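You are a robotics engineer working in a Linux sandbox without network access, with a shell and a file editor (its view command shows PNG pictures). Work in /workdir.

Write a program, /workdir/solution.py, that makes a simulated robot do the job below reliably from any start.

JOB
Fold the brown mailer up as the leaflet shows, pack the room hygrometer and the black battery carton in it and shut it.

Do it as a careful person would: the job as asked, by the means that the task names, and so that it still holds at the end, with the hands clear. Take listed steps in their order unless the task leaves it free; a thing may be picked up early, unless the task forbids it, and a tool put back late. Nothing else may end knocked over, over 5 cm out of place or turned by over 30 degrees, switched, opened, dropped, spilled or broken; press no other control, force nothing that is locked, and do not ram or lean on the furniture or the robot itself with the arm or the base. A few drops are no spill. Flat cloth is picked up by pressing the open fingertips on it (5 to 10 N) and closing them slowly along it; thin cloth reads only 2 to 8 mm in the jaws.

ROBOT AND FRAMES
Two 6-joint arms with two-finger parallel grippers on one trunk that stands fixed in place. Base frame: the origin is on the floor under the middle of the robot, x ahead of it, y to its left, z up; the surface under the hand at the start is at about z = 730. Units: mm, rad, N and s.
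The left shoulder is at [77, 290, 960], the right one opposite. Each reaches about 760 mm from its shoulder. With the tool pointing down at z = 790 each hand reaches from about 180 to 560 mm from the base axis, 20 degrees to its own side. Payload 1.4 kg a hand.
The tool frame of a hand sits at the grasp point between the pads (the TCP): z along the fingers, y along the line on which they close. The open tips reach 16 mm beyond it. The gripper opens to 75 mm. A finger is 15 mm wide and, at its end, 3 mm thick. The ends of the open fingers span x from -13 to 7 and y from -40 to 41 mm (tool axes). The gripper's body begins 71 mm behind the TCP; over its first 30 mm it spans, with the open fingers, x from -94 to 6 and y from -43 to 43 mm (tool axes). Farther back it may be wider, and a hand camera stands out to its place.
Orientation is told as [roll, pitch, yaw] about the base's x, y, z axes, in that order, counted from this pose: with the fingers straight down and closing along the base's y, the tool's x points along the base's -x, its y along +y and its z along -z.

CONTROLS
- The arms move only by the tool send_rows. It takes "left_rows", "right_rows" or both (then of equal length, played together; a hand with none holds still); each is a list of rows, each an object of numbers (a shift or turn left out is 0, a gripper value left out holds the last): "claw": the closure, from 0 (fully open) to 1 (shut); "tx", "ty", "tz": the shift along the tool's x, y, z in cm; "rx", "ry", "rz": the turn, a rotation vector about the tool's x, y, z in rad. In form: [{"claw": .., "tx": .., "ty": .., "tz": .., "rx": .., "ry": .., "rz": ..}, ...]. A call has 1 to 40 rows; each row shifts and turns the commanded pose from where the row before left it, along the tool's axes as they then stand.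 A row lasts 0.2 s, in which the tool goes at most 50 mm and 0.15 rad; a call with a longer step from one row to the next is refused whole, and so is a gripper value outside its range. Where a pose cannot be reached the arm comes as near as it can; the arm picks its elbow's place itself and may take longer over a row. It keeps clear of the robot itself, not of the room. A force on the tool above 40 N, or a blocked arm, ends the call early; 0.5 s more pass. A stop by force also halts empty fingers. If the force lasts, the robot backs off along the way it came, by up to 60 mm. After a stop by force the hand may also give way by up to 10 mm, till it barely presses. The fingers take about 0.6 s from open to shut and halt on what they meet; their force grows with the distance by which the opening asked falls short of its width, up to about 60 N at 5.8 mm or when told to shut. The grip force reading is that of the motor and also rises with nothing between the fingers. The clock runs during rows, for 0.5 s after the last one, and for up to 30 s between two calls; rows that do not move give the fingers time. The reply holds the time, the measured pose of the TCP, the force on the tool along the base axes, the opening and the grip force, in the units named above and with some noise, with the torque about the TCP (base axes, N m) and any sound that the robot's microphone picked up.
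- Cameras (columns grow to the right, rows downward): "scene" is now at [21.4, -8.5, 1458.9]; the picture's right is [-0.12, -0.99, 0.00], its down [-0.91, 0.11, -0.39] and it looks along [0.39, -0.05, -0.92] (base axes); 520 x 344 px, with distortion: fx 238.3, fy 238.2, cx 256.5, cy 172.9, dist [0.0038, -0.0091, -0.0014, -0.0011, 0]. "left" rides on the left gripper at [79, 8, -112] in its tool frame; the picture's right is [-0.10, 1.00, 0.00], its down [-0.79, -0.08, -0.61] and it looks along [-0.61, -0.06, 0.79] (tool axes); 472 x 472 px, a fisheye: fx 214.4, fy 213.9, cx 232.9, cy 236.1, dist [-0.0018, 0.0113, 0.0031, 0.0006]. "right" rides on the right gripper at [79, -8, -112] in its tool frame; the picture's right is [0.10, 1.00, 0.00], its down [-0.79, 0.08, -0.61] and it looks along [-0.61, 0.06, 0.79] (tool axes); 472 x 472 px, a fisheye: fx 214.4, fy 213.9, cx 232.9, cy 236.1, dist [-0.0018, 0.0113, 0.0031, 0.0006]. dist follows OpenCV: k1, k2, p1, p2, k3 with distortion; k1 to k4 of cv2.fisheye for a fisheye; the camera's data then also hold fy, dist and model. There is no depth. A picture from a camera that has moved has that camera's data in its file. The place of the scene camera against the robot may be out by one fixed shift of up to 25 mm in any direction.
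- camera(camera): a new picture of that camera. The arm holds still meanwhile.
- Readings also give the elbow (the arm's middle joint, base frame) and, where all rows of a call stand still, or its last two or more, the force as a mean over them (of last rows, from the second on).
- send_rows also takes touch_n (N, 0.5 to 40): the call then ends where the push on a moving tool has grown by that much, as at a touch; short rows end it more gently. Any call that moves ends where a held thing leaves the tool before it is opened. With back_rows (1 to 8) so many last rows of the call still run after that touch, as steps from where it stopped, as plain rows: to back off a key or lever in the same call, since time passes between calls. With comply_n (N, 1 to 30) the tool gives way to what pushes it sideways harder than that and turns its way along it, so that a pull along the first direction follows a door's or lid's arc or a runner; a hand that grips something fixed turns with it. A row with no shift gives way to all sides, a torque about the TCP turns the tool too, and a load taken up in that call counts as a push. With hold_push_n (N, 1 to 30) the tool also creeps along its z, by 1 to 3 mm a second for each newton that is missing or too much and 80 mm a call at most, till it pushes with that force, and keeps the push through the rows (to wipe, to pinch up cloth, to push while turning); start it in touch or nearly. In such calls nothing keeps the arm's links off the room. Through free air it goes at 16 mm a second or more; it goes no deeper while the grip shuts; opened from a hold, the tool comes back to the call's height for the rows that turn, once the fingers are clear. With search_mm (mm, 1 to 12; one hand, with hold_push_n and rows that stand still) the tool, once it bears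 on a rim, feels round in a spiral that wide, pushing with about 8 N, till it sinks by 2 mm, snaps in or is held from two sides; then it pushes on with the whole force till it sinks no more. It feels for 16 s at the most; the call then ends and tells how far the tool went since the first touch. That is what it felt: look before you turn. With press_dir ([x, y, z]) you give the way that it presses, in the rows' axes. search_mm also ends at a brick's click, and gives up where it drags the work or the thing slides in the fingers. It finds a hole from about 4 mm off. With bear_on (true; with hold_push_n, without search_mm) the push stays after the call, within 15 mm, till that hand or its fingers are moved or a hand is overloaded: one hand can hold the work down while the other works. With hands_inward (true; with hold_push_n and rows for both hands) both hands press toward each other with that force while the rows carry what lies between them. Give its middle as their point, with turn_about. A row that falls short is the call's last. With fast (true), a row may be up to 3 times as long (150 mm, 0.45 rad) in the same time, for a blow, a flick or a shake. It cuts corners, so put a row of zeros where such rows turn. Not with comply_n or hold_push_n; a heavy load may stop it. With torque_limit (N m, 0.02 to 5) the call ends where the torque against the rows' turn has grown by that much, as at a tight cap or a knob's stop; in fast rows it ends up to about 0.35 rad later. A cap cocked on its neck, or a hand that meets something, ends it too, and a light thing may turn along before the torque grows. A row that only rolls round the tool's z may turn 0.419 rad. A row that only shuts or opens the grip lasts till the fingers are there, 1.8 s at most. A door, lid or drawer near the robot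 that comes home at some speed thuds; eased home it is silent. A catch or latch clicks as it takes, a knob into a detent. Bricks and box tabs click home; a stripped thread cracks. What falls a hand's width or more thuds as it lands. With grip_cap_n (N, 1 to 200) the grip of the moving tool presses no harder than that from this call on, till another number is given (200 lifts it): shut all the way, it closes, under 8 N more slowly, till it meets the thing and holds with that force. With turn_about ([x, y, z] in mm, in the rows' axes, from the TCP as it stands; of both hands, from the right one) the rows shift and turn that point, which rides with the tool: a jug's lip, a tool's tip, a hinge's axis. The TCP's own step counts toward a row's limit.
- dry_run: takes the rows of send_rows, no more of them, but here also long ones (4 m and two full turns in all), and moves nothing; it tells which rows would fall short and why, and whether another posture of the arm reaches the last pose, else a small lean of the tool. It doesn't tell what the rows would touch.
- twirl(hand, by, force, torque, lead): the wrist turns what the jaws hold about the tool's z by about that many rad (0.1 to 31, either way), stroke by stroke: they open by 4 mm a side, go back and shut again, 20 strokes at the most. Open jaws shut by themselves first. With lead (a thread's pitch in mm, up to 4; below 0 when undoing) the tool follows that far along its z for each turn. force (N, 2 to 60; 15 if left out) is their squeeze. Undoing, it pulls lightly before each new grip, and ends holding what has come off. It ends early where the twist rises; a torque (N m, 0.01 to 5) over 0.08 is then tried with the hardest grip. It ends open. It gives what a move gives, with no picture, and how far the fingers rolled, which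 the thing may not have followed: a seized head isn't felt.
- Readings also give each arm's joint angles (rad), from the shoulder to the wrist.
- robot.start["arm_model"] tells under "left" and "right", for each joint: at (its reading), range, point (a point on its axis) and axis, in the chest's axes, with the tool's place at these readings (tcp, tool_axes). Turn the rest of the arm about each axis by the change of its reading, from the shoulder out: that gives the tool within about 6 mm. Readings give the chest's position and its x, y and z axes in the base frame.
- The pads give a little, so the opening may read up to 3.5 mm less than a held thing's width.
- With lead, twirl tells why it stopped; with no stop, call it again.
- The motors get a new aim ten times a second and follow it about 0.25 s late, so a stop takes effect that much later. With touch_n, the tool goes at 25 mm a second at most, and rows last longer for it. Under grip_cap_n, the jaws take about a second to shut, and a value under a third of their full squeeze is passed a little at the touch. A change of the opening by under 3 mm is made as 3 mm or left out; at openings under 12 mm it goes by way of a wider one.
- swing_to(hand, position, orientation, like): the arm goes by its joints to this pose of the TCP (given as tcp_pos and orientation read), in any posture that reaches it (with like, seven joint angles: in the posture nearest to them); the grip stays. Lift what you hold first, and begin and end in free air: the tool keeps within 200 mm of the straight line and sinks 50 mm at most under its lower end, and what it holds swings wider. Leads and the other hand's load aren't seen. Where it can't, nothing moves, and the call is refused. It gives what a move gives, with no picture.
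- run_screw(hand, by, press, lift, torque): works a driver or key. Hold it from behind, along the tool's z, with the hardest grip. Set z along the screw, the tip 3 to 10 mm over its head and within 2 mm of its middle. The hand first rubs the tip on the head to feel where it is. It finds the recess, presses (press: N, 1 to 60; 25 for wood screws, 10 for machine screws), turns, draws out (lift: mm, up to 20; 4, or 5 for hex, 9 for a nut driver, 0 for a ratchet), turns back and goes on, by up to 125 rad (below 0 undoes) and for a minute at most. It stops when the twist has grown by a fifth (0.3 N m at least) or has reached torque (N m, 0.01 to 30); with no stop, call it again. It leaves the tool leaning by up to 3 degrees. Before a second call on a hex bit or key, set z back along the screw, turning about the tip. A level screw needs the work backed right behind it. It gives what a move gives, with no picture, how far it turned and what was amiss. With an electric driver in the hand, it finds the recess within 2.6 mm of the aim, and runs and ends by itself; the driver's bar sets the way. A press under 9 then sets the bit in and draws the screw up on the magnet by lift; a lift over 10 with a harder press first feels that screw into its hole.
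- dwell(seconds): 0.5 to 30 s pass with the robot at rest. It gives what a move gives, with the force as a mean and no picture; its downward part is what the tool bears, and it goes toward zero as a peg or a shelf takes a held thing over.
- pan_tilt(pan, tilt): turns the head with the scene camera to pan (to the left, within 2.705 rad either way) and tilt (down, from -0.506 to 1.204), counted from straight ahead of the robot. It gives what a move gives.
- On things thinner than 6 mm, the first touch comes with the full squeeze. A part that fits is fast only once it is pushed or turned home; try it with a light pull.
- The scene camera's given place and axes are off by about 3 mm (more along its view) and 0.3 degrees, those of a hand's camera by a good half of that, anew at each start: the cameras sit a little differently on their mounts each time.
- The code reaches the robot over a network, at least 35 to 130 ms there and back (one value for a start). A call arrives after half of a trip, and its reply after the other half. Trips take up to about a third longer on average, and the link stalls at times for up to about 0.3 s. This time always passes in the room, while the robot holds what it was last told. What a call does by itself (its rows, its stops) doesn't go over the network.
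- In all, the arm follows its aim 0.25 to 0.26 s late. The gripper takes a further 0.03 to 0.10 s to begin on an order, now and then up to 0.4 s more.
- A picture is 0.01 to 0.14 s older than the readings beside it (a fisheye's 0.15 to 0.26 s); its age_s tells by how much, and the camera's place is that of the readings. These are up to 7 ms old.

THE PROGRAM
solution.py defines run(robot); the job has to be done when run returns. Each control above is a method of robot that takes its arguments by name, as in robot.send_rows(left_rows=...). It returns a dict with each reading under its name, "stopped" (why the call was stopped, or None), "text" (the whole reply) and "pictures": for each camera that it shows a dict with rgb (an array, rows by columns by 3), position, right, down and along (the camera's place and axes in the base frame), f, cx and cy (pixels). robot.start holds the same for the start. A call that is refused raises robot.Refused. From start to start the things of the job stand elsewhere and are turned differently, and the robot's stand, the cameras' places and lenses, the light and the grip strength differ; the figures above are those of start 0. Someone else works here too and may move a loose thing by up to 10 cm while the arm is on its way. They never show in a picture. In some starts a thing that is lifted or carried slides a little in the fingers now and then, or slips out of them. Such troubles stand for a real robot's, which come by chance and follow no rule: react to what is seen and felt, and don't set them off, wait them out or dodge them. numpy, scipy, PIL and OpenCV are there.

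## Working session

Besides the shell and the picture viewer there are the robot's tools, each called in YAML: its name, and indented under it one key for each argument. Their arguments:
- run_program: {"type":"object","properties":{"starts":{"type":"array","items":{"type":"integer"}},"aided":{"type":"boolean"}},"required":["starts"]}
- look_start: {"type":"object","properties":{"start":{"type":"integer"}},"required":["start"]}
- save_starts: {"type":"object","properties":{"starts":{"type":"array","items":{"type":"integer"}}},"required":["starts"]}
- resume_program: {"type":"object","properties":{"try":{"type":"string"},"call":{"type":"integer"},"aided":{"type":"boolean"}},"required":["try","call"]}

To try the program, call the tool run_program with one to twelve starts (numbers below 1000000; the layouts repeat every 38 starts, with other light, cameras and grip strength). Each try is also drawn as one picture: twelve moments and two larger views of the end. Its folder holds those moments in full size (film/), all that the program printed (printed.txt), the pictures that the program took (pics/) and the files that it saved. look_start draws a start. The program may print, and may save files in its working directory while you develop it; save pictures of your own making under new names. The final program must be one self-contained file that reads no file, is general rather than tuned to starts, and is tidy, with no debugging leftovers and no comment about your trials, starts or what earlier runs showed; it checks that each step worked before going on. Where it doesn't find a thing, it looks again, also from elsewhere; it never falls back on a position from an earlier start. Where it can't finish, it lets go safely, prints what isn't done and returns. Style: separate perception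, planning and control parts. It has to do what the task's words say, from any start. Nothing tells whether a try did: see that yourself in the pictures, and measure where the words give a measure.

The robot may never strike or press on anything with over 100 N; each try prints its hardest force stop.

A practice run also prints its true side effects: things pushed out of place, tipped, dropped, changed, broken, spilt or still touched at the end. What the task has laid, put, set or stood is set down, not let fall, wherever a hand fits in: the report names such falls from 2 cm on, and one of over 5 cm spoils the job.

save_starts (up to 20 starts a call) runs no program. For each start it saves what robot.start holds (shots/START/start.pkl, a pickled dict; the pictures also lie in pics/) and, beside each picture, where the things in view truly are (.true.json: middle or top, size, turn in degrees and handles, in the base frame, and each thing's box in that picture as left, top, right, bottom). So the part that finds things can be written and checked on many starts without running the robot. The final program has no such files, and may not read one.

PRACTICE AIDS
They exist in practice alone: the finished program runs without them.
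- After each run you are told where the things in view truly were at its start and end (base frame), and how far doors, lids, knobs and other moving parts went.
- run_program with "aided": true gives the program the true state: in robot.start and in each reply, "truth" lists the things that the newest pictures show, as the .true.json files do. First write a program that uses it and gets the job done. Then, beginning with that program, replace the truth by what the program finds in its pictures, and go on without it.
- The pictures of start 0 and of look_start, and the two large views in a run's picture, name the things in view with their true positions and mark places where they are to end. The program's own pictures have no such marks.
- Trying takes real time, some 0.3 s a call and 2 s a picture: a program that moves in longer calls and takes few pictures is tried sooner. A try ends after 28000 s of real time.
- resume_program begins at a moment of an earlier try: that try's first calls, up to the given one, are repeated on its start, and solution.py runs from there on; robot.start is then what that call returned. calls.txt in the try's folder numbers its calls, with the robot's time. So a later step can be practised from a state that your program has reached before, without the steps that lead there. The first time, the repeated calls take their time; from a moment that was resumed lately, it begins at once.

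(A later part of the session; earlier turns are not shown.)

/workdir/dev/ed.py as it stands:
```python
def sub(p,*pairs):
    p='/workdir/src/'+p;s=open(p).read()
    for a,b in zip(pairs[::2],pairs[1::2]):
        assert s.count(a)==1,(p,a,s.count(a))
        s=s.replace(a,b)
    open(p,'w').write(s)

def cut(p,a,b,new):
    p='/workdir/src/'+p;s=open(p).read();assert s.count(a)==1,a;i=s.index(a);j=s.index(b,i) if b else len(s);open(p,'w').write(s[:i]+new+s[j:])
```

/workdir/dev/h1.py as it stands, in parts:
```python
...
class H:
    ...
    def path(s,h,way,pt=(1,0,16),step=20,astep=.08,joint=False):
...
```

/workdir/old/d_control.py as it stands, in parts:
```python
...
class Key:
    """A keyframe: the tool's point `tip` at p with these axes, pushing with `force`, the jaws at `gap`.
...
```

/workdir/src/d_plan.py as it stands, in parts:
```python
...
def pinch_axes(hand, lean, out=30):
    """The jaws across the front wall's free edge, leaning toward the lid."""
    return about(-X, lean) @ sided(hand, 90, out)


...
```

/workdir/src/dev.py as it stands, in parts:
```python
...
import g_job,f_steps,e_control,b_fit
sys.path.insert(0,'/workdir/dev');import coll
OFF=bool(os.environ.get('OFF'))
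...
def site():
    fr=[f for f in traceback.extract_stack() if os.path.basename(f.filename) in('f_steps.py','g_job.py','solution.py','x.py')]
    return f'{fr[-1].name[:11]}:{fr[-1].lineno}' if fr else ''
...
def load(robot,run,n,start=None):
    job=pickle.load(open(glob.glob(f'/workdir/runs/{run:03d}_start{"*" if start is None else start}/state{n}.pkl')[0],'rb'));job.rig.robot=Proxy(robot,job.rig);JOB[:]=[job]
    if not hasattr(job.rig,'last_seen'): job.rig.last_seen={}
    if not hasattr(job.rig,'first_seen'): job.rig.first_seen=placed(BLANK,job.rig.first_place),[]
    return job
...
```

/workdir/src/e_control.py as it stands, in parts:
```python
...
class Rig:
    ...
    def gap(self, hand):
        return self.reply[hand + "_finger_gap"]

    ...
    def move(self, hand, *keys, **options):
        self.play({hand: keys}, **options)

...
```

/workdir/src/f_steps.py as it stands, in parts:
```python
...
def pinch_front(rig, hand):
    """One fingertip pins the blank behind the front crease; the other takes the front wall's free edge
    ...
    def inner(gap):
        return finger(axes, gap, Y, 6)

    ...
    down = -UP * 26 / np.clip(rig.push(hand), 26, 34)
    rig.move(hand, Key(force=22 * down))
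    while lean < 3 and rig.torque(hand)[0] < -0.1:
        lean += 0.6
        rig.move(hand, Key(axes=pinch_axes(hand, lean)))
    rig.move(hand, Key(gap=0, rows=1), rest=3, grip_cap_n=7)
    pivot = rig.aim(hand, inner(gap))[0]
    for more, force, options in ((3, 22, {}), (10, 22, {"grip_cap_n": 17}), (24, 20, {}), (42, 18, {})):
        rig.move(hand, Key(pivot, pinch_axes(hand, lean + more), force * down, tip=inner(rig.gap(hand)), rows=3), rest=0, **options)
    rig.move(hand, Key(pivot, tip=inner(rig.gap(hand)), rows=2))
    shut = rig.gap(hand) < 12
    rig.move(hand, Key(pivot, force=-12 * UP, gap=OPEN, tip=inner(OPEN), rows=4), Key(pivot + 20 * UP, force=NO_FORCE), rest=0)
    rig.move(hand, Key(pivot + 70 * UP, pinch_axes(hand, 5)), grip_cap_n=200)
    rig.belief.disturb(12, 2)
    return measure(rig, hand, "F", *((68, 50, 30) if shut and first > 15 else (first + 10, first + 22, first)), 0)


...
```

```bash
cd /workdir; grep -E "^#|TROUBLE|:1[68] |:2[01] |:2[0-9] .*stop" runs/119_start62/log.txt | cut -c1-330 | grep -v "^[0-9]* pinch:2[3-9]"; grep -m1 -A3 TROUBLE runs/119_start62/log.txt | cut -c1-700
```

```text
# {}
19 pinch:16 l -88,-136,0 e-4,0,0 F-5,-3,26 g75 box1,1,2,y-0   
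20 pinch:16 l -88,-135,0 e-4,0,0 F-5,-3,26 g75 box1,1,2,y-0   
21 pinch:16 l -87,-135,0 e-3,0,0 F-4,-3,27 g75 box1,1,2,y-0   
22 pinch:16 l -88,-135,0 e-4,0,0 F-5,-5,27 g75 box1,1,2,y-0   
23 pinch:16 l -89,-135,-1 e-5,1,-1 F-4,-10,29 g75 box1,1,2,y-0   
25 pinch:20 l -87,-60,3 e-3,0,1 F-2,-3,7 g70/6 box1,1,2,y-0 F=3  ['stopped in row 4 (left hand): the arm was blocked (hand on s']
26 pinch:20 l -87,-60,3 e-3,0,1 F-1,-4,9 g70/7 r 503,-133,242 e0,-1,1 F0,-1,0 g75 box1,1,2,y-0   ['stopped in row 4 (left hand): the arm was blocked (hand on s']
   TROUBLE stopped in row 4 (left hand): the arm was blocked (hand on something outside); the commanded pose is now the measured one time_s: 50.7 / left_tcp_pos: [291.3, 114.5, 747.6] / left_orientation: [-0.153, -0.522, -1.459] / left_force: [-4.1, 0.5, 8.7] / left_wrist_torque: [0.01, -0.5, 0.06] / left_finger_gap: 70.2 / left
# {'rows': 8}
34 pinch:16 l -88,-135,0 e-4,1,0 F-4,-2,27 g75 box1,3,2,y-0   
35 pinch:16 l -88,-135,0 e-4,1,0 F-4,-3,26 g75 box1,3,2,y-0   
36 pinch:16 l -88,-135,0 e-4,1,0 F-4,-3,26 g75 box1,3,2,y-0   
37 pinch:16 l -88,-134,0 e-4,1,0 F-4,-6,28 g75 box1,3,2,y-0   
38 pinch:16 l -89,-134,0 e-5,1,0 F-3,-9,28 g75 box1,3,2,y-0   
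40 pinch:20 l -86,-60,3 e-2,1,2 F-1,-3,6 g69/8 box1,2,2,y-0 F=4  ['stopped in row 9 (left hand): the arm was blocked (hand on s']
41 pinch:20 l -86,-60,3 e-2,0,2 F-1,-3,6 g69/6 r 503,-129,242 e0,-1,2 F0,0,0 g75 box1,2,2,y-0   ['stopped in row 4 (left hand): the arm was blocked (hand on s']
   TROUBLE stopped in row 4 (left hand): the arm was blocked (hand on something outside); the commanded pose is now the measured one time_s: 86.4 / left_tcp_pos: [291.1, 114.0, 747.9] / left_orientation: [-0.159, -0.523, -1.457] / left_force: [-2.7, 1.1, 6.4] / left_wrist_torque: [0.01, -0.46, 0.04] / left_finger_gap: 68.8 / lef
# {'f': 17}
49 pinch:16 l -89,-137,0 e-5,-2,0 F-5,-2,26 g74 box0,2,2,y-0   
50 pinch:16 l -89,-137,0 e-5,-1,0 F-4,-5,27 g74 box0,2,2,y-0   
51 pinch:16 l -89,-136,0 e-5,-1,0 F-4,-4,27 g74 box0,2,2,y-0   
52 pinch:16 l -90,-136,0 e-6,-1,0 F-3,-8,28 g74 box0,2,2,y-0   
54 pinch:20 l -90,-63,2 e-6,-3,0 F-3,-6,24 g67/6 box0,2,2,y1 F=4  
# {'rest': 2}
63 pinch:16 l -87,-136,0 e-3,0,0 F-5,-3,25 g75 box0,3,2,y1   
64 pinch:16 l -87,-136,0 e-3,0,0 F-4,-1,26 g75 box0,3,2,y1   
65 pinch:16 l -87,-135,0 e-3,0,0 F-3,-4,26 g75 box0,3,2,y1   
66 pinch:16 l -87,-135,0 e-3,0,0 F-4,-6,26 g75 box0,3,2,y1   
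68 pinch:20 l -90,-62,1 e-6,-1,-2 F-4,-6,25 g69/7 box0,2,2,y1 F=3  
# {}
77 pinch:16 l -88,-135,0 e-4,1,0 F-4,-2,26 g75 box0,2,2,y0   
78 pinch:16 l -88,-134,0 e-4,1,0 F-4,-3,25 g75 box0,2,2,y0   
79 pinch:16 l -88,-134,0 e-4,1,0 F-4,-3,26 g75 box0,2,2,y0   
80 pinch:16 l -88,-134,0 e-4,2,0 F-4,-5,27 g75 box0,2,2,y0   
81 pinch:16 l -89,-133,0 e-5,2,0 F-3,-10,28 g75 box0,2,2,y0   
83 pinch:20 l -87,-60,3 e-3,1,2 F-2,-2,6 g70/8 box0,2,2,y0 F=4  ['stopped in row 4 (left hand): the arm was blocked (hand on s']
84 pinch:20 l -87,-60,3 e-3,1,2 F-1,-2,6 g70/7 r 500,-135,243 e0,-1,2 F0,0,0 g75 box0,2,1,y0   ['stopped in row 4 (left hand): the arm was blocked (hand on s']
   TROUBLE stopped in row 4 (left hand): the arm was blocked (hand on something outside); the commanded pose is now the measured one time_s: 188.4 / left_tcp_pos: [292.7, 111.2, 747.5] / left_orientation: [-0.155, -0.517, -1.45] / left_force: [-2.4, 1.0, 6.1] / left_wrist_torque: [0.04, -0.49, 0.05] / left_finger_gap: 70.0 / lef
# {'rows': 1}
92 pinch:16 l -88,-135,0 e-4,0,0 F-5,-2,26 g75 box1,2,2,y0   
93 pinch:16 l -88,-135,0 e-4,0,0 F-3,-3,26 g75 box1,2,2,y0   
94 pinch:16 l -88,-135,0 e-4,1,0 F-4,-3,26 g75 box1,2,2,y0   
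95 pinch:16 l -88,-135,0 e-4,1,0 F-4,-6,27 g75 box1,2,2,y0   
97 pinch:20 l -86,-61,3 e-2,0,1 F-1,-2,5 g70/7 box1,2,2,y0 F=3  ['stopped in row 2 (left hand): the arm was blocked (hand on s']
98 pinch:20 l -90,-62,-1 e-6,-2,-3 F-4,-5,26 g70/7 r 499,-136,243 e1,-1,3 F1,1,0 g75 box1,2,2,y0   
99 pinch:22 l -86,-60,3 e-2,0,1 F-2,-3,8 g70/7 box1,2,2,y0   ['stopped in row 4 (left hand): the arm was blocked (hand on s']
100 pinch:22 l -86,-60,3 e-2,0,1 F-1,-3,6 g70/7 r 499,-136,243 e1,-1,2 F0,0,-2 g75 box1,2,2,y0   ['stopped in row 4 (left hand): the arm was blocked (hand on s']
   TROUBLE stopped in row 4 (left hand): the arm was blocked (hand on something outside); the commanded pose is now the measured one time_s: 225.6 / left_tcp_pos: [293.1, 110.2, 747.0] / left_orientation: [-0.145, -0.525, -1.448] / left_force: [-2.9, 1.4, 6.4] / left_wrist_torque: [0.02, -0.46, 0.05] / left_finger_gap: 69.6 / le
# {'f': 14}
108 pinch:16 l -90,-136,0 e-6,-1,0 F-4,-3,27 g75 box0,3,2,y0   
109 pinch:16 l -90,-136,0 e-6,0,0 F-4,-5,28 g75 box0,3,2,y0   
110 pinch:16 l -90,-136,0 e-6,0,0 F-5,-4,28 g75 box0,3,2,y0   
111 pinch:16 l -91,-136,0 e-7,0,0 F-5,-9,28 g75 box0,3,2,y0   
113 pinch:20 l -90,-60,3 e-6,0,1 F-1,-4,10 g68/5 box0,3,2,y0 F=3  
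   TROUBLE stopped in row 4 (left hand): the arm was blocked (hand on something outside); the commanded pose is now the measured one time_s: 50.7 / left_tcp_pos: [291.3, 114.5, 747.6] / left_orientation: [-0.153, -0.522, -1.459] / left_force: [-4.1, 0.5, 8.7] / left_wrist_torque: [0.01, -0.5, 0.06] / left_finger_gap: 70.2 / left_finger_force: 6.9 / left_joint angles: [0.506, 0.461, 0.0, 2.347, 0.148, 1.059, -0.946] / left_elbow: [180.0, 232.9, 1197.1] / right_tcp_pos: [266.7, -491.9, 992.0] / right_orientation: [-0.03, -0.077, 0.004] / right_force: [-0.6, 0.0, 0.0] / right_wrist_torque: [-0.02, 0.01, 0.0] / right_finger_gap: 75.0 / right_finger_force: 0.1 / right_joint angles: [-0.665, 0.093
27 pinch:24 l -87,-62,3 e1,-1,0 F0,-1,4 g75 box2,2,2,y-0 F=1  
28 pinch:25 l -86,-62,66 e-2,-1,-5 F0,-1,-1 g75 box2,2,2,y-0   
# {'rows': 8}
```

```bash
cd /workdir; python3 - <<'E'
import sys;sys.path.insert(0,'/workdir/dev')
from ed import sub,cut
sub('f_steps.py','''        rig.move(hand, Key(pivot, pinch_axes(hand, lean + more), force * down, tip=inner(rig.gap(hand)), rows=3), rest=0, **options)
''','''        try:
            rig.move(hand, Key(pivot, pinch_axes(hand, lean + more), force * down, tip=inner(rig.gap(hand)), rows=3), rest=0, **options)
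        except Trouble:
            if norm(down) < 0.7:
                raise
            down = 0.85 * down
''')
E
cat > solution.py <<'E'
import sys; sys.path.insert(0,'/workdir/src')
from dev import *
@guard
def run(robot):
    job=load(robot,118,13,62);rig=job.rig
    for _ in range(6):
        if g_job.pinch_front(rig,'left')>55: break
E
```

```text
(no output)
```

resume_program:
  try: "118_start62"
  call: 13
  aided: true

```text
start 62: the program ran to its end; ended at 145 s after 73 calls; force stops 0; side effects: none; picture: runs/120_start62/film.png
truly, at the start (base frame, mm): brown mailer middle [359.0, 28.0, 731.0], turned -87.0 degrees; room hygrometer middle [452.0, 359.0, 740.0], turned 58.0 degrees; brown mailer inside top [363.0, 28.0, 733.0], turned -87.0 degrees; black battery carton middle [382.0, -278.0, 738.0], turned 76.0 degrees; brown mailer right wall top middle [369.0, -147.0, 731.0], turned to 0.0 degrees (shut 90.0, open 0.0); brown mailer right inner wall middle [371.0, -181.0, 731.0], turned to 0.0 degrees (shut 90.0, open 0.0); brown mailer left outer wall middle [351.0, 167.0, 731.0], turned to 0.0 degrees (shut 90.0, open 0.0); brown mailer right outer wall middle [367.0, -112.0, 731.0], turned to 0.0 degrees (shut 90.0, open 0.0); brown mailer left wall top middle [348.0, 202.0, 731.0], turned to 0.0 degrees (shut 90.0, open 0.0); brown mailer left back ear middle [447.0, 168.0, 731.0], turned to 0.0 degrees (shut 90.0, open 0.0); brown mailer left inner wall middle [346.0, 236.0, 731.0], turned to 0.0 degrees (shut 90.0, open 0.0); brown mailer right front ear middle [270.0, -113.0, 731.0], turned to -0.0 degrees (shut 90.0, open 0.0); brown mailer left front ear middle [254.0, 156.0, 731.0], turned to -0.0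 degrees (shut 90.0, open 0.0); brown mailer right back ear middle [463.0, -101.0, 731.0], turned to 0.0 degrees (shut 90.0, open 0.0); brown mailer back wall middle [457.0, 34.0, 731.0], turned to -0.0 degrees (shut 90.0, open 0.0); brown mailer front wall middle [261.0, 22.0, 731.0], turned to 0.0 degrees (shut 90.0, open 0.0)
truly, at the end (base frame, mm): brown mailer middle [394.0, 23.0, 732.0], turned -89.0 degrees; room hygrometer middle [452.0, 359.0, 740.0], turned 58.0 degrees; brown mailer inside top [398.0, 24.0, 733.0], turned -89.0 degrees; black battery carton middle [382.0, -278.0, 738.0], turned 76.0 degrees; brown mailer left front ear middle [314.0, 157.0, 760.0], turned to -0.0 degrees (shut 90.0, open 0.0); brown mailer front wall middle [316.0, 22.0, 761.0], turned to 68.4 degrees (shut 90.0, open 0.0); brown mailer left outer wall middle [391.0, 163.0, 732.0], turned to 0.0 degrees (shut 90.0, open 0.0); brown mailer left wall top middle [391.0, 198.0, 732.0], turned to -0.0 degrees (shut 90.0, open 0.0); brown mailer left inner wall middle [390.0, 233.0, 732.0], turned to -0.0 degrees (shut 90.0, open 0.0); brown mailer left back ear middle [488.0, 160.0, 732.0], turned to 0.0 degrees (shut 90.0, open 0.0); brown mailer right front ear middle [318.0, -113.0, 760.0], turned to 0.0 degrees (shut 90.0, open 0.0); brown mailer back wall middle [492.0, 25.0, 732.0], turned to -0.0 degrees (shut 90.0, open 0.0); brown mailer right outer wall middle [396.0, -117.0, 732.0], turned to 0.0 degrees (shut 90.0, open 0.0); brown mailer right wall top middle [397.0, -151.0, 732.0], turned to -0.0 degrees (shut 90.0, open 0.0); brown mailer right back ear middle [493.0, -110.0, 732.0], turned to 0.0 degrees (shut 90.0, open 0.0); brown mailer left lid wing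 middle [588.0, 147.0, 732.0], turned to 0.0 degrees (shut 90.0, open 0.0)
truly, parts that move: brown mailer right wall top turns from 90 (shut) to 0 (open) degrees: 0 at the start, 0 to 0 on the way, -0 at the end; brown mailer right inner wall turns from 90 (shut) to 0 (open) degrees: 0 at the start, 0 to 0 on the way, 0 at the end; brown mailer left outer wall turns from 90 (shut) to 0 (open) degrees: 0 at the start, 0 to 0 on the way, 0 at the end; brown mailer right outer wall turns from 90 (shut) to 0 (open) degrees: 0 at the start, 0 to 0.1 on the way, 0 at the end; brown mailer left wall top turns from 90 (shut) to 0 (open) degrees: 0 at the start, 0 to 0 on the way, -0 at the end; brown mailer left back ear turns from 90 (shut) to 0 (open) degrees: 0 at the start, 0 to 0 on the way, 0 at the end; brown mailer left inner wall turns from 90 (shut) to 0 (open) degrees: 0 at the start, 0 to 0 on the way, -0 at the end; brown mailer right front ear turns from 90 (shut) to 0 (open) degrees: -0 at the start, -0 to -0 on the way, 0 at the end
```

```bash
cd /workdir && ls && wc -l src/*.py && cat solution.py | head -20 && cat dev/build.py
```

```text
dev
old
pics
runs
shots
sol_113.py
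solution.py
src
src_bak_0030
src_bak_0100
src_bak_0145
src_bak_1720
src_bak_1830
src_bak_2005
src_bak_2155
start0
view
   179 src/a_geometry.py
   402 src/b_fit.py
   172 src/c_find.py
   420 src/d_plan.py
   181 src/dev.py
   284 src/e_control.py
   663 src/f_steps.py
   222 src/g_job.py
  2523 total
import sys; sys.path.insert(0,'/workdir/src')
from dev import *
@guard
def run(robot):
    job=load(robot,118,13,62);rig=job.rig
    for _ in range(6):
        if g_job.pinch_front(rig,'left')>55: break
import re,sys
parts=[open(f'/workdir/src/{n}.py').read() for n in 'a_geometry b_fit c_find d_plan e_control f_steps g_job'.split()]
text='\n\n'.join(re.sub(r'^from [a-g]_\w+ import \*\n+','',p,flags=re.M).strip('\n')+'\n' for p in parts)
open(sys.argv[1] if len(sys.argv)>1 else '/workdir/solution.py','w').write(text)
print(len(text.split('\n')),'lines')
```

```bash
cd /workdir && cat src/g_job.py
```

```text
from f_steps import *

# ============================================================================================
# The job: its stages, their checks and the way back from trouble
# ============================================================================================


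class Job:
    def __init__(self, rig):
        self.rig, self.done = rig, []
        self.first_hand, self.wall_hand = "left", None

    @property
    def folds(self):
        return self.rig.belief.folds

    def better_place(self, needs):
        """Where the box should go for the next step; None if it lies well enough."""
        table, belief = self.rig.table(), self.rig.belief
        cost, place = needs.best_place(table, belief)
        near = norm((place - belief.place)[:2]) < 10 and abs(wrapped(place[2] - belief.place[2])) < 3.5
        return None if near or needs.cost_here(table, belief) < cost + 5 else place

    def shift(self, needs, *holders):
        for _ in range(3):
            place = self.better_place(needs)
            if place is None:
                return
            if len(holders) == 1:
                self.rig.park(OTHER[holders[0]])
            carry(self.rig, holders, place)

    def lay_out(self, hand):
        """Drags the blank to where this hand can work on the front wall."""
        belief, idle = self.rig.belief, 0
        for _ in range(8):
            before, place = belief.place, self.better_place(pinch_needs(hand))
            if place is None or idle == 2:
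                break
            drag(self.rig, *next_drag(belief, self.rig.table(), place))
            idle += int(norm(belief.place - before) < 5)
        self.rig.park(OTHER[hand])

    def survey(self):
        rig = self.rig
        rig.park(*SIDE)
        for tilt in (1.1, 0.95, 1.2):
            rig.robot.pan_tilt(pan=0, tilt=tilt)
            rig.overview = rig.picture("scene")
            guesses = blank_guesses(rig.top_view("scene", rig.overview, *WHOLE_TABLE))
            rig.belief.move_to(guesses[0], 25, 4)
            if rig.look("scene", picture=rig.overview, places=guesses):
                spots = {item: spot_item(rig, "scene", item, picture=rig.overview) for item in (HYGROMETER, CARTON)}
                rig.first_seen = placed(BLANK, rig.belief.place), [item.corners(spot) for item, spot in spots.items() if spot is not None]
                return
        raise Trouble("the mailer was not found")

    def raise_front(self):
        rig = self.rig
        costs = {hand: pinch_needs(hand).best_place(rig.table(), rig.belief)[0] for hand in SIDE}
        hand = self.first_hand = min(costs, key=costs.get)
        for _ in range(7):
            self.lay_out(hand)
            if pinch_front(rig, hand) > 55:
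                return
        raise Trouble("the front wall does not stay up")

    def set_front(self):
        rig = self.rig
        if self.folds["F"] < 55:
            self.raise_front()
        hand, goal = self.first_hand, 148
        if self.better_place(ear_needs(OTHER[hand])) is not None:
            rest = hold_front(rig, hand)
            self.shift(ear_needs(OTHER[hand]), hand)
            leave_front(rig, hand, rest)
        pin_blank(rig, OTHER[hand])
        for _ in range(4):
            rest = press_front(rig, hand, goal)
            if rest > 84.7:
                return let_go(rig, OTHER[hand], 90)
            goal += min(4, (85.5 - rest) / 0.65)
        raise Trouble("the front wall does not stay upright")

    def fold_ears(self, hand, last):
        rig, holder = self.rig, OTHER[hand]
        rig.park(hand)
        rest = hold_front(rig, holder)
        self.shift(ear_needs(hand), holder)
        for name, fold in (("fe", fold_front_ear), ("be", fold_back_ear)):
            if not any(self.folds[hand[0] + name] > 78 or fold(rig, hand) > 78 for _ in range(3)):
                raise Trouble("an ear does not stay folded")
        self.shift(raise_needs() if last else ear_needs(holder), holder)
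        leave_front(rig, holder, rest)

    def first_ears(self):
        self.fold_ears(OTHER[self.first_hand], False)

    def second_ears(self):
        self.fold_ears(self.first_hand, True)

    def first_wall(self):
        rig, hand = self.rig, OTHER[self.first_hand]
        rig.park(OTHER[hand])
        hold_back_ear(rig, hand)
        turn_back(rig, hand)
        while self.folds["B"] < UPRIGHT - 10:
            hand = OTHER[hand]
            hold_back_ear(rig, hand)
            self.shift(roll_needs(), hand, OTHER[hand])
            let_go(rig, OTHER[hand])
            turn_back(rig, hand)
        clamp_ears(rig, OTHER[hand])
        roll_in(rig, hand)
        self.wall_hand = hand
        leave_wall(rig, hand)
        let_go(rig, OTHER[hand], 100)

    def second_wall(self):
        rig, hand = self.rig, OTHER[self.wall_hand]
        hold_wall(rig, self.wall_hand)
        self.shift(roll_needs(), self.wall_hand)
        roll_in(rig, hand)
        leave_wall(rig, hand)
        self.shift(shut_needs(), self.wall_hand)
        leave_wall(rig, self.wall_hand)

    def pack(self, item):
        rig = self.rig
        for _ in range(5):
            rig.park(*SIDE)
            rig.search()
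            spot = find_item(rig, item)
            target = in_box_frame(rig.belief, spot)
            hand = "left" if target[0] < 0 else "right"
            if lies_inside(item, target):
                return
            if abs(target[0]) < HALF_LENGTH and abs(target[1]) < HALF_WIDTH:
                nudge(rig, hand, item, target)
            else:
                put_in(rig, hand, item, pick(rig, hand, item, spot))
        raise Trouble(f"the {item.name} does not lie in the box")

    def pack_hygrometer(self):
        self.pack(HYGROMETER)

    def pack_carton(self):
        self.pack(CARTON)

    def fold_wings(self):
        rig = self.rig
        rig.park(*SIDE)
        for hand in ("right", "left"):
            hold_lid(rig, OTHER[hand])
            if not any(self.folds[hand[0] + "w"] > 80 or fold_wing(rig, hand) > 80 for _ in range(3)):
                raise Trouble("a wing does not stay folded")
            let_go(rig, OTHER[hand], 80)
            rig.park("left")

    def tuck_in(self):
        rig = self.rig
        if min(self.folds["lw"], self.folds["rw"]) < 75:
            self.fold_wings()
        hold_wing(rig, "left")
        if self.folds["T"] < 30:
            crease_tuck(rig, "right")
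        wedge_tuck(rig, "right")
        leave_wing(rig, "left")
        swing_lid(rig, "right")

    def shut(self):
        rig = self.rig
        if self.folds["L"] < 62:
            self.tuck_in()
        else:
            rig.approach("right", over_lid("right"))
        if not any(press_lid(rig, "right", force) for force in (12, 18)):
            raise Trouble("the lid does not stay shut")
        rig.park(*SIDE)

    STAGES = [
        (survey, "finding the mailer", []),
        (raise_front, "raising the front wall", ["F"]),
        (set_front, "setting the front wall upright", ["F"]),
        (first_ears, "folding the ears of one side", ["F", "lfe", "lbe", "rfe", "rbe"]),
        (second_ears, "folding the ears of the other side", ["F", "lfe", "lbe", "rfe", "rbe"]),
        (first_wall, "rolling one side wall", ["F", "B", "lo", "ro"]),
        (second_wall, "rolling the other side wall", ["lo", "ro"]),
        (pack_hygrometer, "packing the hygrometer", ["L"]),
        (pack_carton, "packing the battery carton", ["L"]),
        (fold_wings, "folding the lid's wings", ["L", "lw", "rw"]),
        (shut, "shutting the lid", ["L", "T"]),
    ]

    def attempt(self, stage, title, unsure):
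        """Runs a stage; after trouble the hands draw back and it starts again from what is then seen."""
        for again in range(4):
            try:
                if again and unsure:
                    take_stock(self.rig, unsure)
                stage(self)
                return True
            except (Trouble, self.rig.robot.Refused) as trouble:
                self.report(f"Trouble in {title}: {trouble}")
            for hand in sorted(SIDE, key=lambda hand: self.rig.gap(hand) < 12 and self.rig.squeeze(hand) > 20):
                withdraw(self.rig, hand)
        return False

    report = staticmethod(print)

    def run(self):
        for stage, title, unsure in self.STAGES:
            if title not in self.done:
                if not self.attempt(stage, title, unsure):
                    break
                self.done.append(title)
        undone = [title for _, title, _ in self.STAGES if title not in self.done]
        self.report("Not done: " + "; ".join(undone) if undone else "The mailer is folded, packed and shut.")


def run(robot):
    Job(Rig(robot)).run()
```

```bash
cd /workdir && sed -n 1,340p src/f_steps.py
```

```text
from e_control import *

# ============================================================================================
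# Control: the single moves of the job
# ============================================================================================


def grip(rig, hand, thinnest=0.6, thickest=4.5):
    """Shuts the jaws with their full force and checks that they hold card. The gripper ignores small
    changes, so it goes by way of other forces, and at last by way of opening."""
    for caps in ((40,), (7, 40), (), (7, 40)):
        if rig.gap(hand) < thinnest or rig.gap(hand) < thickest and rig.squeeze(hand) > 0.8 * rig.strength:
            break
        if not caps:
            rig.move(hand, Key(gap=thickest + 5, rows=2))
        for cap in caps if rig.gap(hand) < thickest else ():
            rig.move(hand, Key(gap=0), rest=2, grip_cap_n=cap)
        rig.move(hand, Key(gap=0), rest=3, grip_cap_n=200)
    if not thinnest < rig.gap(hand) < thickest:
        raise Trouble(f"the {hand} hand missed its grip")


def let_go(rig, hand, by=70, gap=40):
    p, axes = rig.aim(hand)
    rig.move(hand, Key(force=NO_FORCE), Key(gap=gap, rows=3), Key(p - axes[:, 2] * by), Key(gap=OPEN, rows=2),
             grip_cap_n=200)


def withdraw(rig, hand):
    """Frees a hand from wherever it is and parks it, by whichever moves work."""
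    def release():
        if rig.laden == hand and rig.gap(hand) > 30:
            p = rig.aim(hand, TIP)[0]
            clear = set_down_key(hand, 0, p[2]).p if abs(p[0]) < HALF_LENGTH else at(hand, max(190, abs(p[0])), *p[1:])
            rig.move(hand, Key(clear, tip=TIP))
            set_down(rig, hand, clear)
        let_go(rig, hand, 60, min(OPEN, rig.gap(hand) + (14 if rig.laden == hand else 40)))

    def rise():
        p = rig.aim(hand, TIP)[0]
        rig.move(hand, Key(p + max(20, 110 - p[2]) * UP, force=NO_FORCE, tip=TIP))

    away = norm(read_pose(rig.reply, hand)[0] - PARKED[hand]) > 60
    for step in [release, rise, lambda: rig.park(hand)] * int(away) + [lambda: rig.home(hand)]:
        try:
            step()
        except (Trouble, rig.robot.Refused):
            continue
    rig.laden = None if rig.laden == hand else rig.laden


def fold_choices(name):
    """The ways in which a fold may lie; a side wall counts as one."""
    if name[1:] != "o":
        return [{name: angle} for angle in (0, 15, 32, 50, 70, 89, -12, -30) if angle >= 0 or name[1:] == "fe"]
    states = (0, 0, 0), (20, 5, 5), (48, 10, 10), (50, 48, 20), (50, 48, 52), (50, 36, 68), (12, 12, 62), (90, 82, 98)
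    return [side_wall(name, *angles) for angles in states]


def overlook(rig, hand, x, y):
    """Holds a hand's camera high over a spot of the table."""
    box = rig.belief.axes
    rig.move(hand, hover(box.T @ (vec(x, y, 940) - rig.belief.origin), box.T @ TOOL_DOWN, np.zeros(3)), rest=2)


def take_stock(rig, names):
    """Finds the box again and measures these folds afresh, from above."""
    def doubt(name):
        rig.belief.expect(8, **{fold: rig.belief.folds[fold] for fold in fold_choices(name)[0]})

    for name in names:
        doubt(name)
    rig.search()
    for hand, side in SIDE.items():
        overlook(rig, hand, 300, np.clip(rig.belief.place[1] + 110 * side, -200, 200))
        picture = rig.picture(hand)
        for name in names:
            if name[0] != OTHER[hand][0]:
                doubt(name)
                rig.look(hand, [{}, *fold_choices(name)], picture)
        rig.park(hand)


def measure(rig, hand, name, *angles):
    """The angle of a fold, which should lie near one of these."""
    rig.belief.expect(7, **{name: angles[0]})
    rig.see(hand, [{name: angle} for angle in angles])
    return rig.belief.folds[name]


def catch_up(rig):
    """Makes up for what friction holds two sliding hands back, but does not squeeze what lies between them."""
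    goals = np.array([rig.aim(hand)[0] for hand in SIDE])
    line = unit(goals[1] - goals[0])
    for _ in range(3):
        lags = (goals - [rig.where(hand)[0] for hand in SIDE]) * vec(1, 1, 0)
        lags -= np.outer((lags - lags.mean(0)) @ line, line)
        if norm(lags, axis=1).max() > 8:
            rig.play({hand: [Key(rig.aim(hand)[0] + lag * min(1, 20 / (norm(lag) + 1)), pace=8)]
                      for hand, lag in zip(SIDE, lags)}, rest=2)


def drag(rig, grips, place):
    """Slides the flat blank to a place, between two fingertips that stand on the table at its rim."""
    belief, down = rig.belief, -6 * UP
    nooks = {hand: nook for hand, (nook, _) in grips.items()}
    starts = {hand: nook.spot - 20 * nook.way for hand, nook in nooks.items()}
    squeeze = {hand: 3 * unit(nooks[OTHER[hand]].spot - nook.spot) for hand, nook in nooks.items()}
    before = belief.place
    rig.play({hand: [hover(starts[hand] + 70 * UP, axes)] for hand, (_, axes) in grips.items()})
    for hand in SIDE:
        rig.see(hand)
    if norm(belief.place - before) > 25:
        return
    rig.play({hand: [Key(start + 12 * UP, gap=0), Key(start, rows=2), Key(force=down)] for hand, start in starts.items()}, rest=2)
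    spots = {hand: nook.spot + rig.where(hand)[0][2] * UP for hand, nook in nooks.items()}
    with suppress(Trouble):
        rig.play({hand: [Key(spots[hand], force=down + squeeze[hand] + 1.5 * nook.way, rows=5),
                         *slide_keys(belief, place, spots[hand], axes, down + squeeze[hand], 3.4)]
                  for hand, (nook, axes) in grips.items()}, rest=2)
        catch_up(rig)
    belief.move_to(place, 10, 4)
    ends = {hand: rig.where(hand)[0] * vec(1, 1, 0) - 7 * nook.way for hand, nook in nooks.items()}
    rig.play({hand: [Key(end, force=-2 * UP, rows=3), Key(end + 70 * UP, force=NO_FORCE), Key(gap=OPEN, rows=2)]
              for hand, end in ends.items()})
    for hand in SIDE:
        rig.see(hand)


def carry(rig, hands, place):
    """Slides the box that these hands hold to a place."""
    rig.play({hand: [Key(force=NO_FORCE, rows=2), *slide_keys(rig.belief, place, *rig.aim(hand)),
                     Key(force=rig.force(hand), rows=2)] for hand in hands}, rest=2)
    rig.belief.move_to(place, 6, 3)
    rig.see(hands[0])


def pinch_front(rig, hand):
    """One fingertip pins the blank behind the front crease; the other takes the front wall's free edge
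    and levers it up. Each time the wall stays higher, until its edge slides into the jaws."""
    def edge():
        return front_point(-PINCH_U * SIDE[hand], WALL, rig.belief.folds["F"])

    def inner(gap):
        return finger(axes, gap, Y, 6)

    lean, axes = -4, pinch_axes(hand, -4)
    rig.approach(hand, hover(edge() - 6 * Y + 30 * UP, axes, finger(axes, OPEN, -Y, 6)))
    first, spot = rig.belief.folds["F"], edge() * vec(1, 1, 0) - 6 * Y
    gap = min(OPEN, 6 - HALF_WIDTH - spot[1])
    rig.trim(hand, Key(spot + 12 * UP, gap=gap, tip=finger(axes, gap, -Y, 6)), rest=2)
    rig.trim(hand, Key(spot, rows=2), Key(force=-22 * UP), rest=2)
    down = -UP * 26 / np.clip(rig.push(hand), 26, 34)
    rig.move(hand, Key(force=22 * down))
    while lean < 3 and rig.torque(hand)[0] < -0.1:
        lean += 0.6
        rig.move(hand, Key(axes=pinch_axes(hand, lean)))
    rig.move(hand, Key(gap=0, rows=1), rest=3, grip_cap_n=7)
    pivot = rig.aim(hand, inner(gap))[0]
    for more, force, options in ((3, 22, {}), (10, 22, {"grip_cap_n": 17}), (24, 20, {}), (42, 18, {})):
        try:
            rig.move(hand, Key(pivot, pinch_axes(hand, lean + more), force * down, tip=inner(rig.gap(hand)), rows=3), rest=0, **options)
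        except Trouble:
            if norm(down) < 0.7:
                raise
            down = 0.85 * down
    rig.move(hand, Key(pivot, tip=inner(rig.gap(hand)), rows=2))
    shut = rig.gap(hand) < 12
    rig.move(hand, Key(pivot, force=-12 * UP, gap=OPEN, tip=inner(OPEN), rows=4), Key(pivot + 20 * UP, force=NO_FORCE), rest=0)
    rig.move(hand, Key(pivot + 70 * UP, pinch_axes(hand, 5)), grip_cap_n=200)
    rig.belief.disturb(12, 2)
    return measure(rig, hand, "F", *((68, 50, 30) if shut and first > 15 else (first + 10, first + 22, first)), 0)


def hold_front(rig, hand):
    """Holds the blank by its front wall. Returns the angle at which that wall stood by itself."""
    rest = rig.belief.folds["F"]
    v = front_point(0, WALL / 2, rest)[1]
    above = front_grip(hand, v, 95)
    rig.approach(hand, hover(above.p, above.axes))
    rig.trim(hand, Key(front_grip(hand, v).p, gap=60))
    rig.move(hand, Key(front_grip(hand).p, gap=0, rows=5), rest=3, grip_cap_n=200)
    grip(rig, hand)
    rig.move(hand, Key(force=-8 * UP))
    rig.belief.expect(4, F=89)
    rig.belief.disturb(3, 1)
    return rest


def leave_front(rig, hand, rest):
    p = rig.aim(hand)[0] + (front_point(0, WALL / 2, rest)[1] + HALF_WIDTH) * Y
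    rig.move(hand, Key(force=NO_FORCE), Key(p, gap=60, rows=3), Key(p + 70 * UP), Key(gap=OPEN, rows=1))
    rig.belief.disturb(4, 1)
    measure(rig, hand, "F", rest, rest + 6, rest - 6)


def pin_blank(rig, hand):
    key = pin_key(hand)
    rig.approach(hand, hover(key.p + 90 * UP, key.axes))
    rig.trim(hand, Key(key.p + 8 * UP, gap=40), Key(key.p, rows=2), Key(force=-20 * UP), rest=2)


def press_front(rig, hand, goal):
    """Bends the front wall in to an angle while the other hand pins the blank and watches.
    Returns the angle to which the wall springs back."""
    upright, edge = front_push_key(hand, 90), front_point(0, WALL, min(rig.belief.folds["F"], 90))
    start = upright.p + (edge[1] + HALF_WIDTH - 10) * Y
    rig.approach(hand, hover(start + 40 * UP, upright.axes, upright.tip))
    rig.trim(hand, Key(start), *(front_push_key(hand, *how) for how in ((90, 1), (105, 2), (120, 3), (132, 4), (140, 7))), rest=2)
    rig.belief.disturb(3, 1)
    rig.belief.expect(4, F=138, lfe=-6, rfe=-6)
    rig.look(OTHER[hand])
    low = rig.height(hand) - (goal - rig.belief.folds["F"]) * rad(FRONT_LEVER) * 0.8
    for step in range(1, 10):
        if rig.height(hand) > low + 0.6:
            rig.move(hand, front_push_key(hand, 140 + 2 * step, 7 + 1.5 * step), rest=2)
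    rig.move(hand, *(front_push_key(hand, angle) for angle in (130, 115, 100, 85)), Key(start), Key(start + 45 * UP))
    rig.belief.disturb(4, 2)
    rig.belief.expect(7, F=86, lfe=-10, rfe=-10)
    rig.see(hand, [{}, dict(F=79, lfe=-3, rfe=-3), dict(F=90, lfe=-28, rfe=-28)])
    return rig.belief.folds["F"]


def tilted(rig, hand, angle, force):
    """The held box tilted about its bottom edge on this hand's side."""
    return turned(*rig.aim(hand), at(hand, HALF_LENGTH, 0, 0), about(-SIDE[hand] * Y, angle), -force * UP)


def reach_under(rig, hand, rim, u, v):
    """The other hand tilts the box while this hand's shut fingers slip under a flap's rim, up to (u, v)."""
    holder = OTHER[hand]
    rig.trim(hand, Key(at(hand, rim + 25, v, 45), gap=0, tip=TIP, rows=3))
    level = Key(*rig.aim(holder), rig.force(holder))
    rig.move(hand, Key(at(hand, rim + 30, v, 22)), rest=0)
    rig.move(holder, tilted(rig, holder, 9, 3), rest=2)
    rig.move(hand, Key(at(hand, rim + 5, v, 13)), Key(at(hand, u, v, 11)), rest=2)
    rig.move(holder, level)


def fold_front_ear(rig, hand):
    name, folds = hand[0] + "fe", rig.belief.folds
    first = np.interp(folds[name], (-40, -10, 90), (-66, -27, 73))
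    above = front_ear_key(hand, folds, first, height=110)
    rig.approach(hand, hover(above.p, above.axes))
    folds = rig.belief.folds
    rig.move(hand, Key(front_ear_key(hand, folds, first).p, gap=0))
    rig.move(hand, *(front_ear_key(hand, folds, angle, 1) for angle in np.linspace(first + 20, 168, 9)), rest=2)
    rig.move(hand, *(front_ear_key(hand, folds, angle) for angle in (142, 116, 90, 64)))
    rig.move(hand, Key(rig.aim(hand)[0] + at(hand, 15, 0, 80)), Key(gap=OPEN, rows=2))
    return measure(rig, hand, name, 90, 60, 30, 0, -18, -36)


def fold_back_ear(rig, hand):
    """Folds the ear while the back wall still lies flat."""
    name, folds = hand[0] + "be", rig.belief.folds
    start = back_ear_key(hand, folds, max(25, folds[name] - 20))
    if folds[name] < 30:
        rig.approach(hand, hover(at(hand, 188, HALF_WIDTH + 25, 55), start.axes))
        reach_under(rig, hand, 168, 143, HALF_WIDTH + 25)
    else:
        rig.approach(hand, hover(start.p + at(hand, 45, 0, 40), start.axes))
        rig.trim(hand, Key(start.p + at(hand, 30, 0, 0), gap=0))
    rig.move(hand, start, *(back_ear_key(hand, folds, angle, 1.5) for angle in np.linspace(max(25, folds[name]), 168, 8)),
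             back_ear_key(hand, folds, 168, 3), rest=2)
    rig.move(hand, *(back_ear_key(hand, folds, angle) for angle in (140, 115, 90, 65)), Key(at(hand, 135, 90, 100)),
             Key(gap=OPEN, rows=2))
    return measure(rig, hand, name, 88, 60, 30, 0)


def hold_back_ear(rig, hand):
    def above(lean):
        key = back_ear_grip(hand, rig.belief.folds, lean)
        return hover(key.p + 42 * UP, key.axes, key.tip)

    leans = max(-12, rig.belief.folds["B"] - 55) + np.arange(0, 30, 2)
    lean = next((lean for lean in leans if rig.reaches(hand, above(lean), 0.1)), leans[-1])
    rig.approach(hand, above(lean))
    folds, name = rig.belief.folds, hand[0] + "be"
    rig.trim(hand, Key(back_ear_grip(hand, folds, lean).p, gap=50),
             Key(back_ear_grip(hand, {**folds, name: 90}, lean).p, gap=10, rows=4))
    grip(rig, hand)
    rig.move(hand, Key(force=-8 * UP))
    rig.belief.expect(4, **{name: 91})


def turn_back(rig, hand):
    """Raises the back wall by its held ear, as far toward upright as the arm can go."""
    angle, last, keys = rig.belief.folds["B"], UPRIGHT, []
    for goal in np.linspace(angle, last, int(abs(last - angle) / 5) + 2)[1:]:
        key = back_key(rig, hand, goal)
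        key.tip = rig.arms[hand].tip
        if goal > angle + 50 or ease(rig.belief, rig.belief.place, hand, key) < 10:
            break
        keys.append((goal, key))
    if not keys:
        raise Trouble("the back wall is out of reach")
    rig.move(hand, *(key for _, key in keys), rest=2)
    rig.belief.expect(4, B=keys[-1][0])
    rig.belief.disturb(5, 2)


def back_key(rig, hand, angle):
    """The hand that holds a back ear, once it has turned the back wall to this angle."""
    return turned(*rig.aim(hand), HALF_WIDTH * Y, about(X, angle - rig.belief.folds["B"]))


def look_along(rig, hand, guesses=({},)):
    view = side_view(hand)
    rig.approach(hand, view, Key(view.p, view.axes, tip=TIP, pace=35), guesses=guesses)


def clamp_ears(rig, hand):
    """Takes both ears of one side in one grip, with the fingertips standing on the bottom,
    so that the other hand can let go of the back wall."""
    holder, axes, spot = OTHER[hand], sided(hand, 0, 0, 22), at(hand, 105, 2, CARD)
    rig.belief.expect(3, F=rig.belief.folds["F"])
    look_along(rig, hand)
    for _ in range(3):
        if abs(rig.belief.folds["B"] - UPRIGHT) > 1.2:
            rig.move(holder, back_key(rig, holder, UPRIGHT), rest=2)
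            rig.belief.disturb(1, 0.5)
            measure(rig, hand, "B", UPRIGHT)
    rig.approach(hand, hover(spot + 15 * UP - 85 * axes[:, 2], axes))
    rig.trim(hand, Key(spot + 12 * UP, gap=40), rest=2)
    rig.look(hand)
    rig.trim(hand, Key(spot + 5 * UP, gap=16, rows=3), Key(spot, force=-4 * UP, rows=2), rest=2)
    grip(rig, hand, thickest=7)
    rig.move(hand, Key(force=-10 * UP))
    let_go(rig, holder)
    check_back(rig, holder)


def check_back(rig, hand):
    rig.belief.expect(3, F=rig.belief.folds["F"], B=UPRIGHT)
    look_along(rig, hand, [{}, {"B": 70}, {"B": 48}])
    if rig.belief.folds["B"] < 84:
        raise Trouble("the back wall slipped in the grip")


def lift_outer_wall(rig, hand):
```

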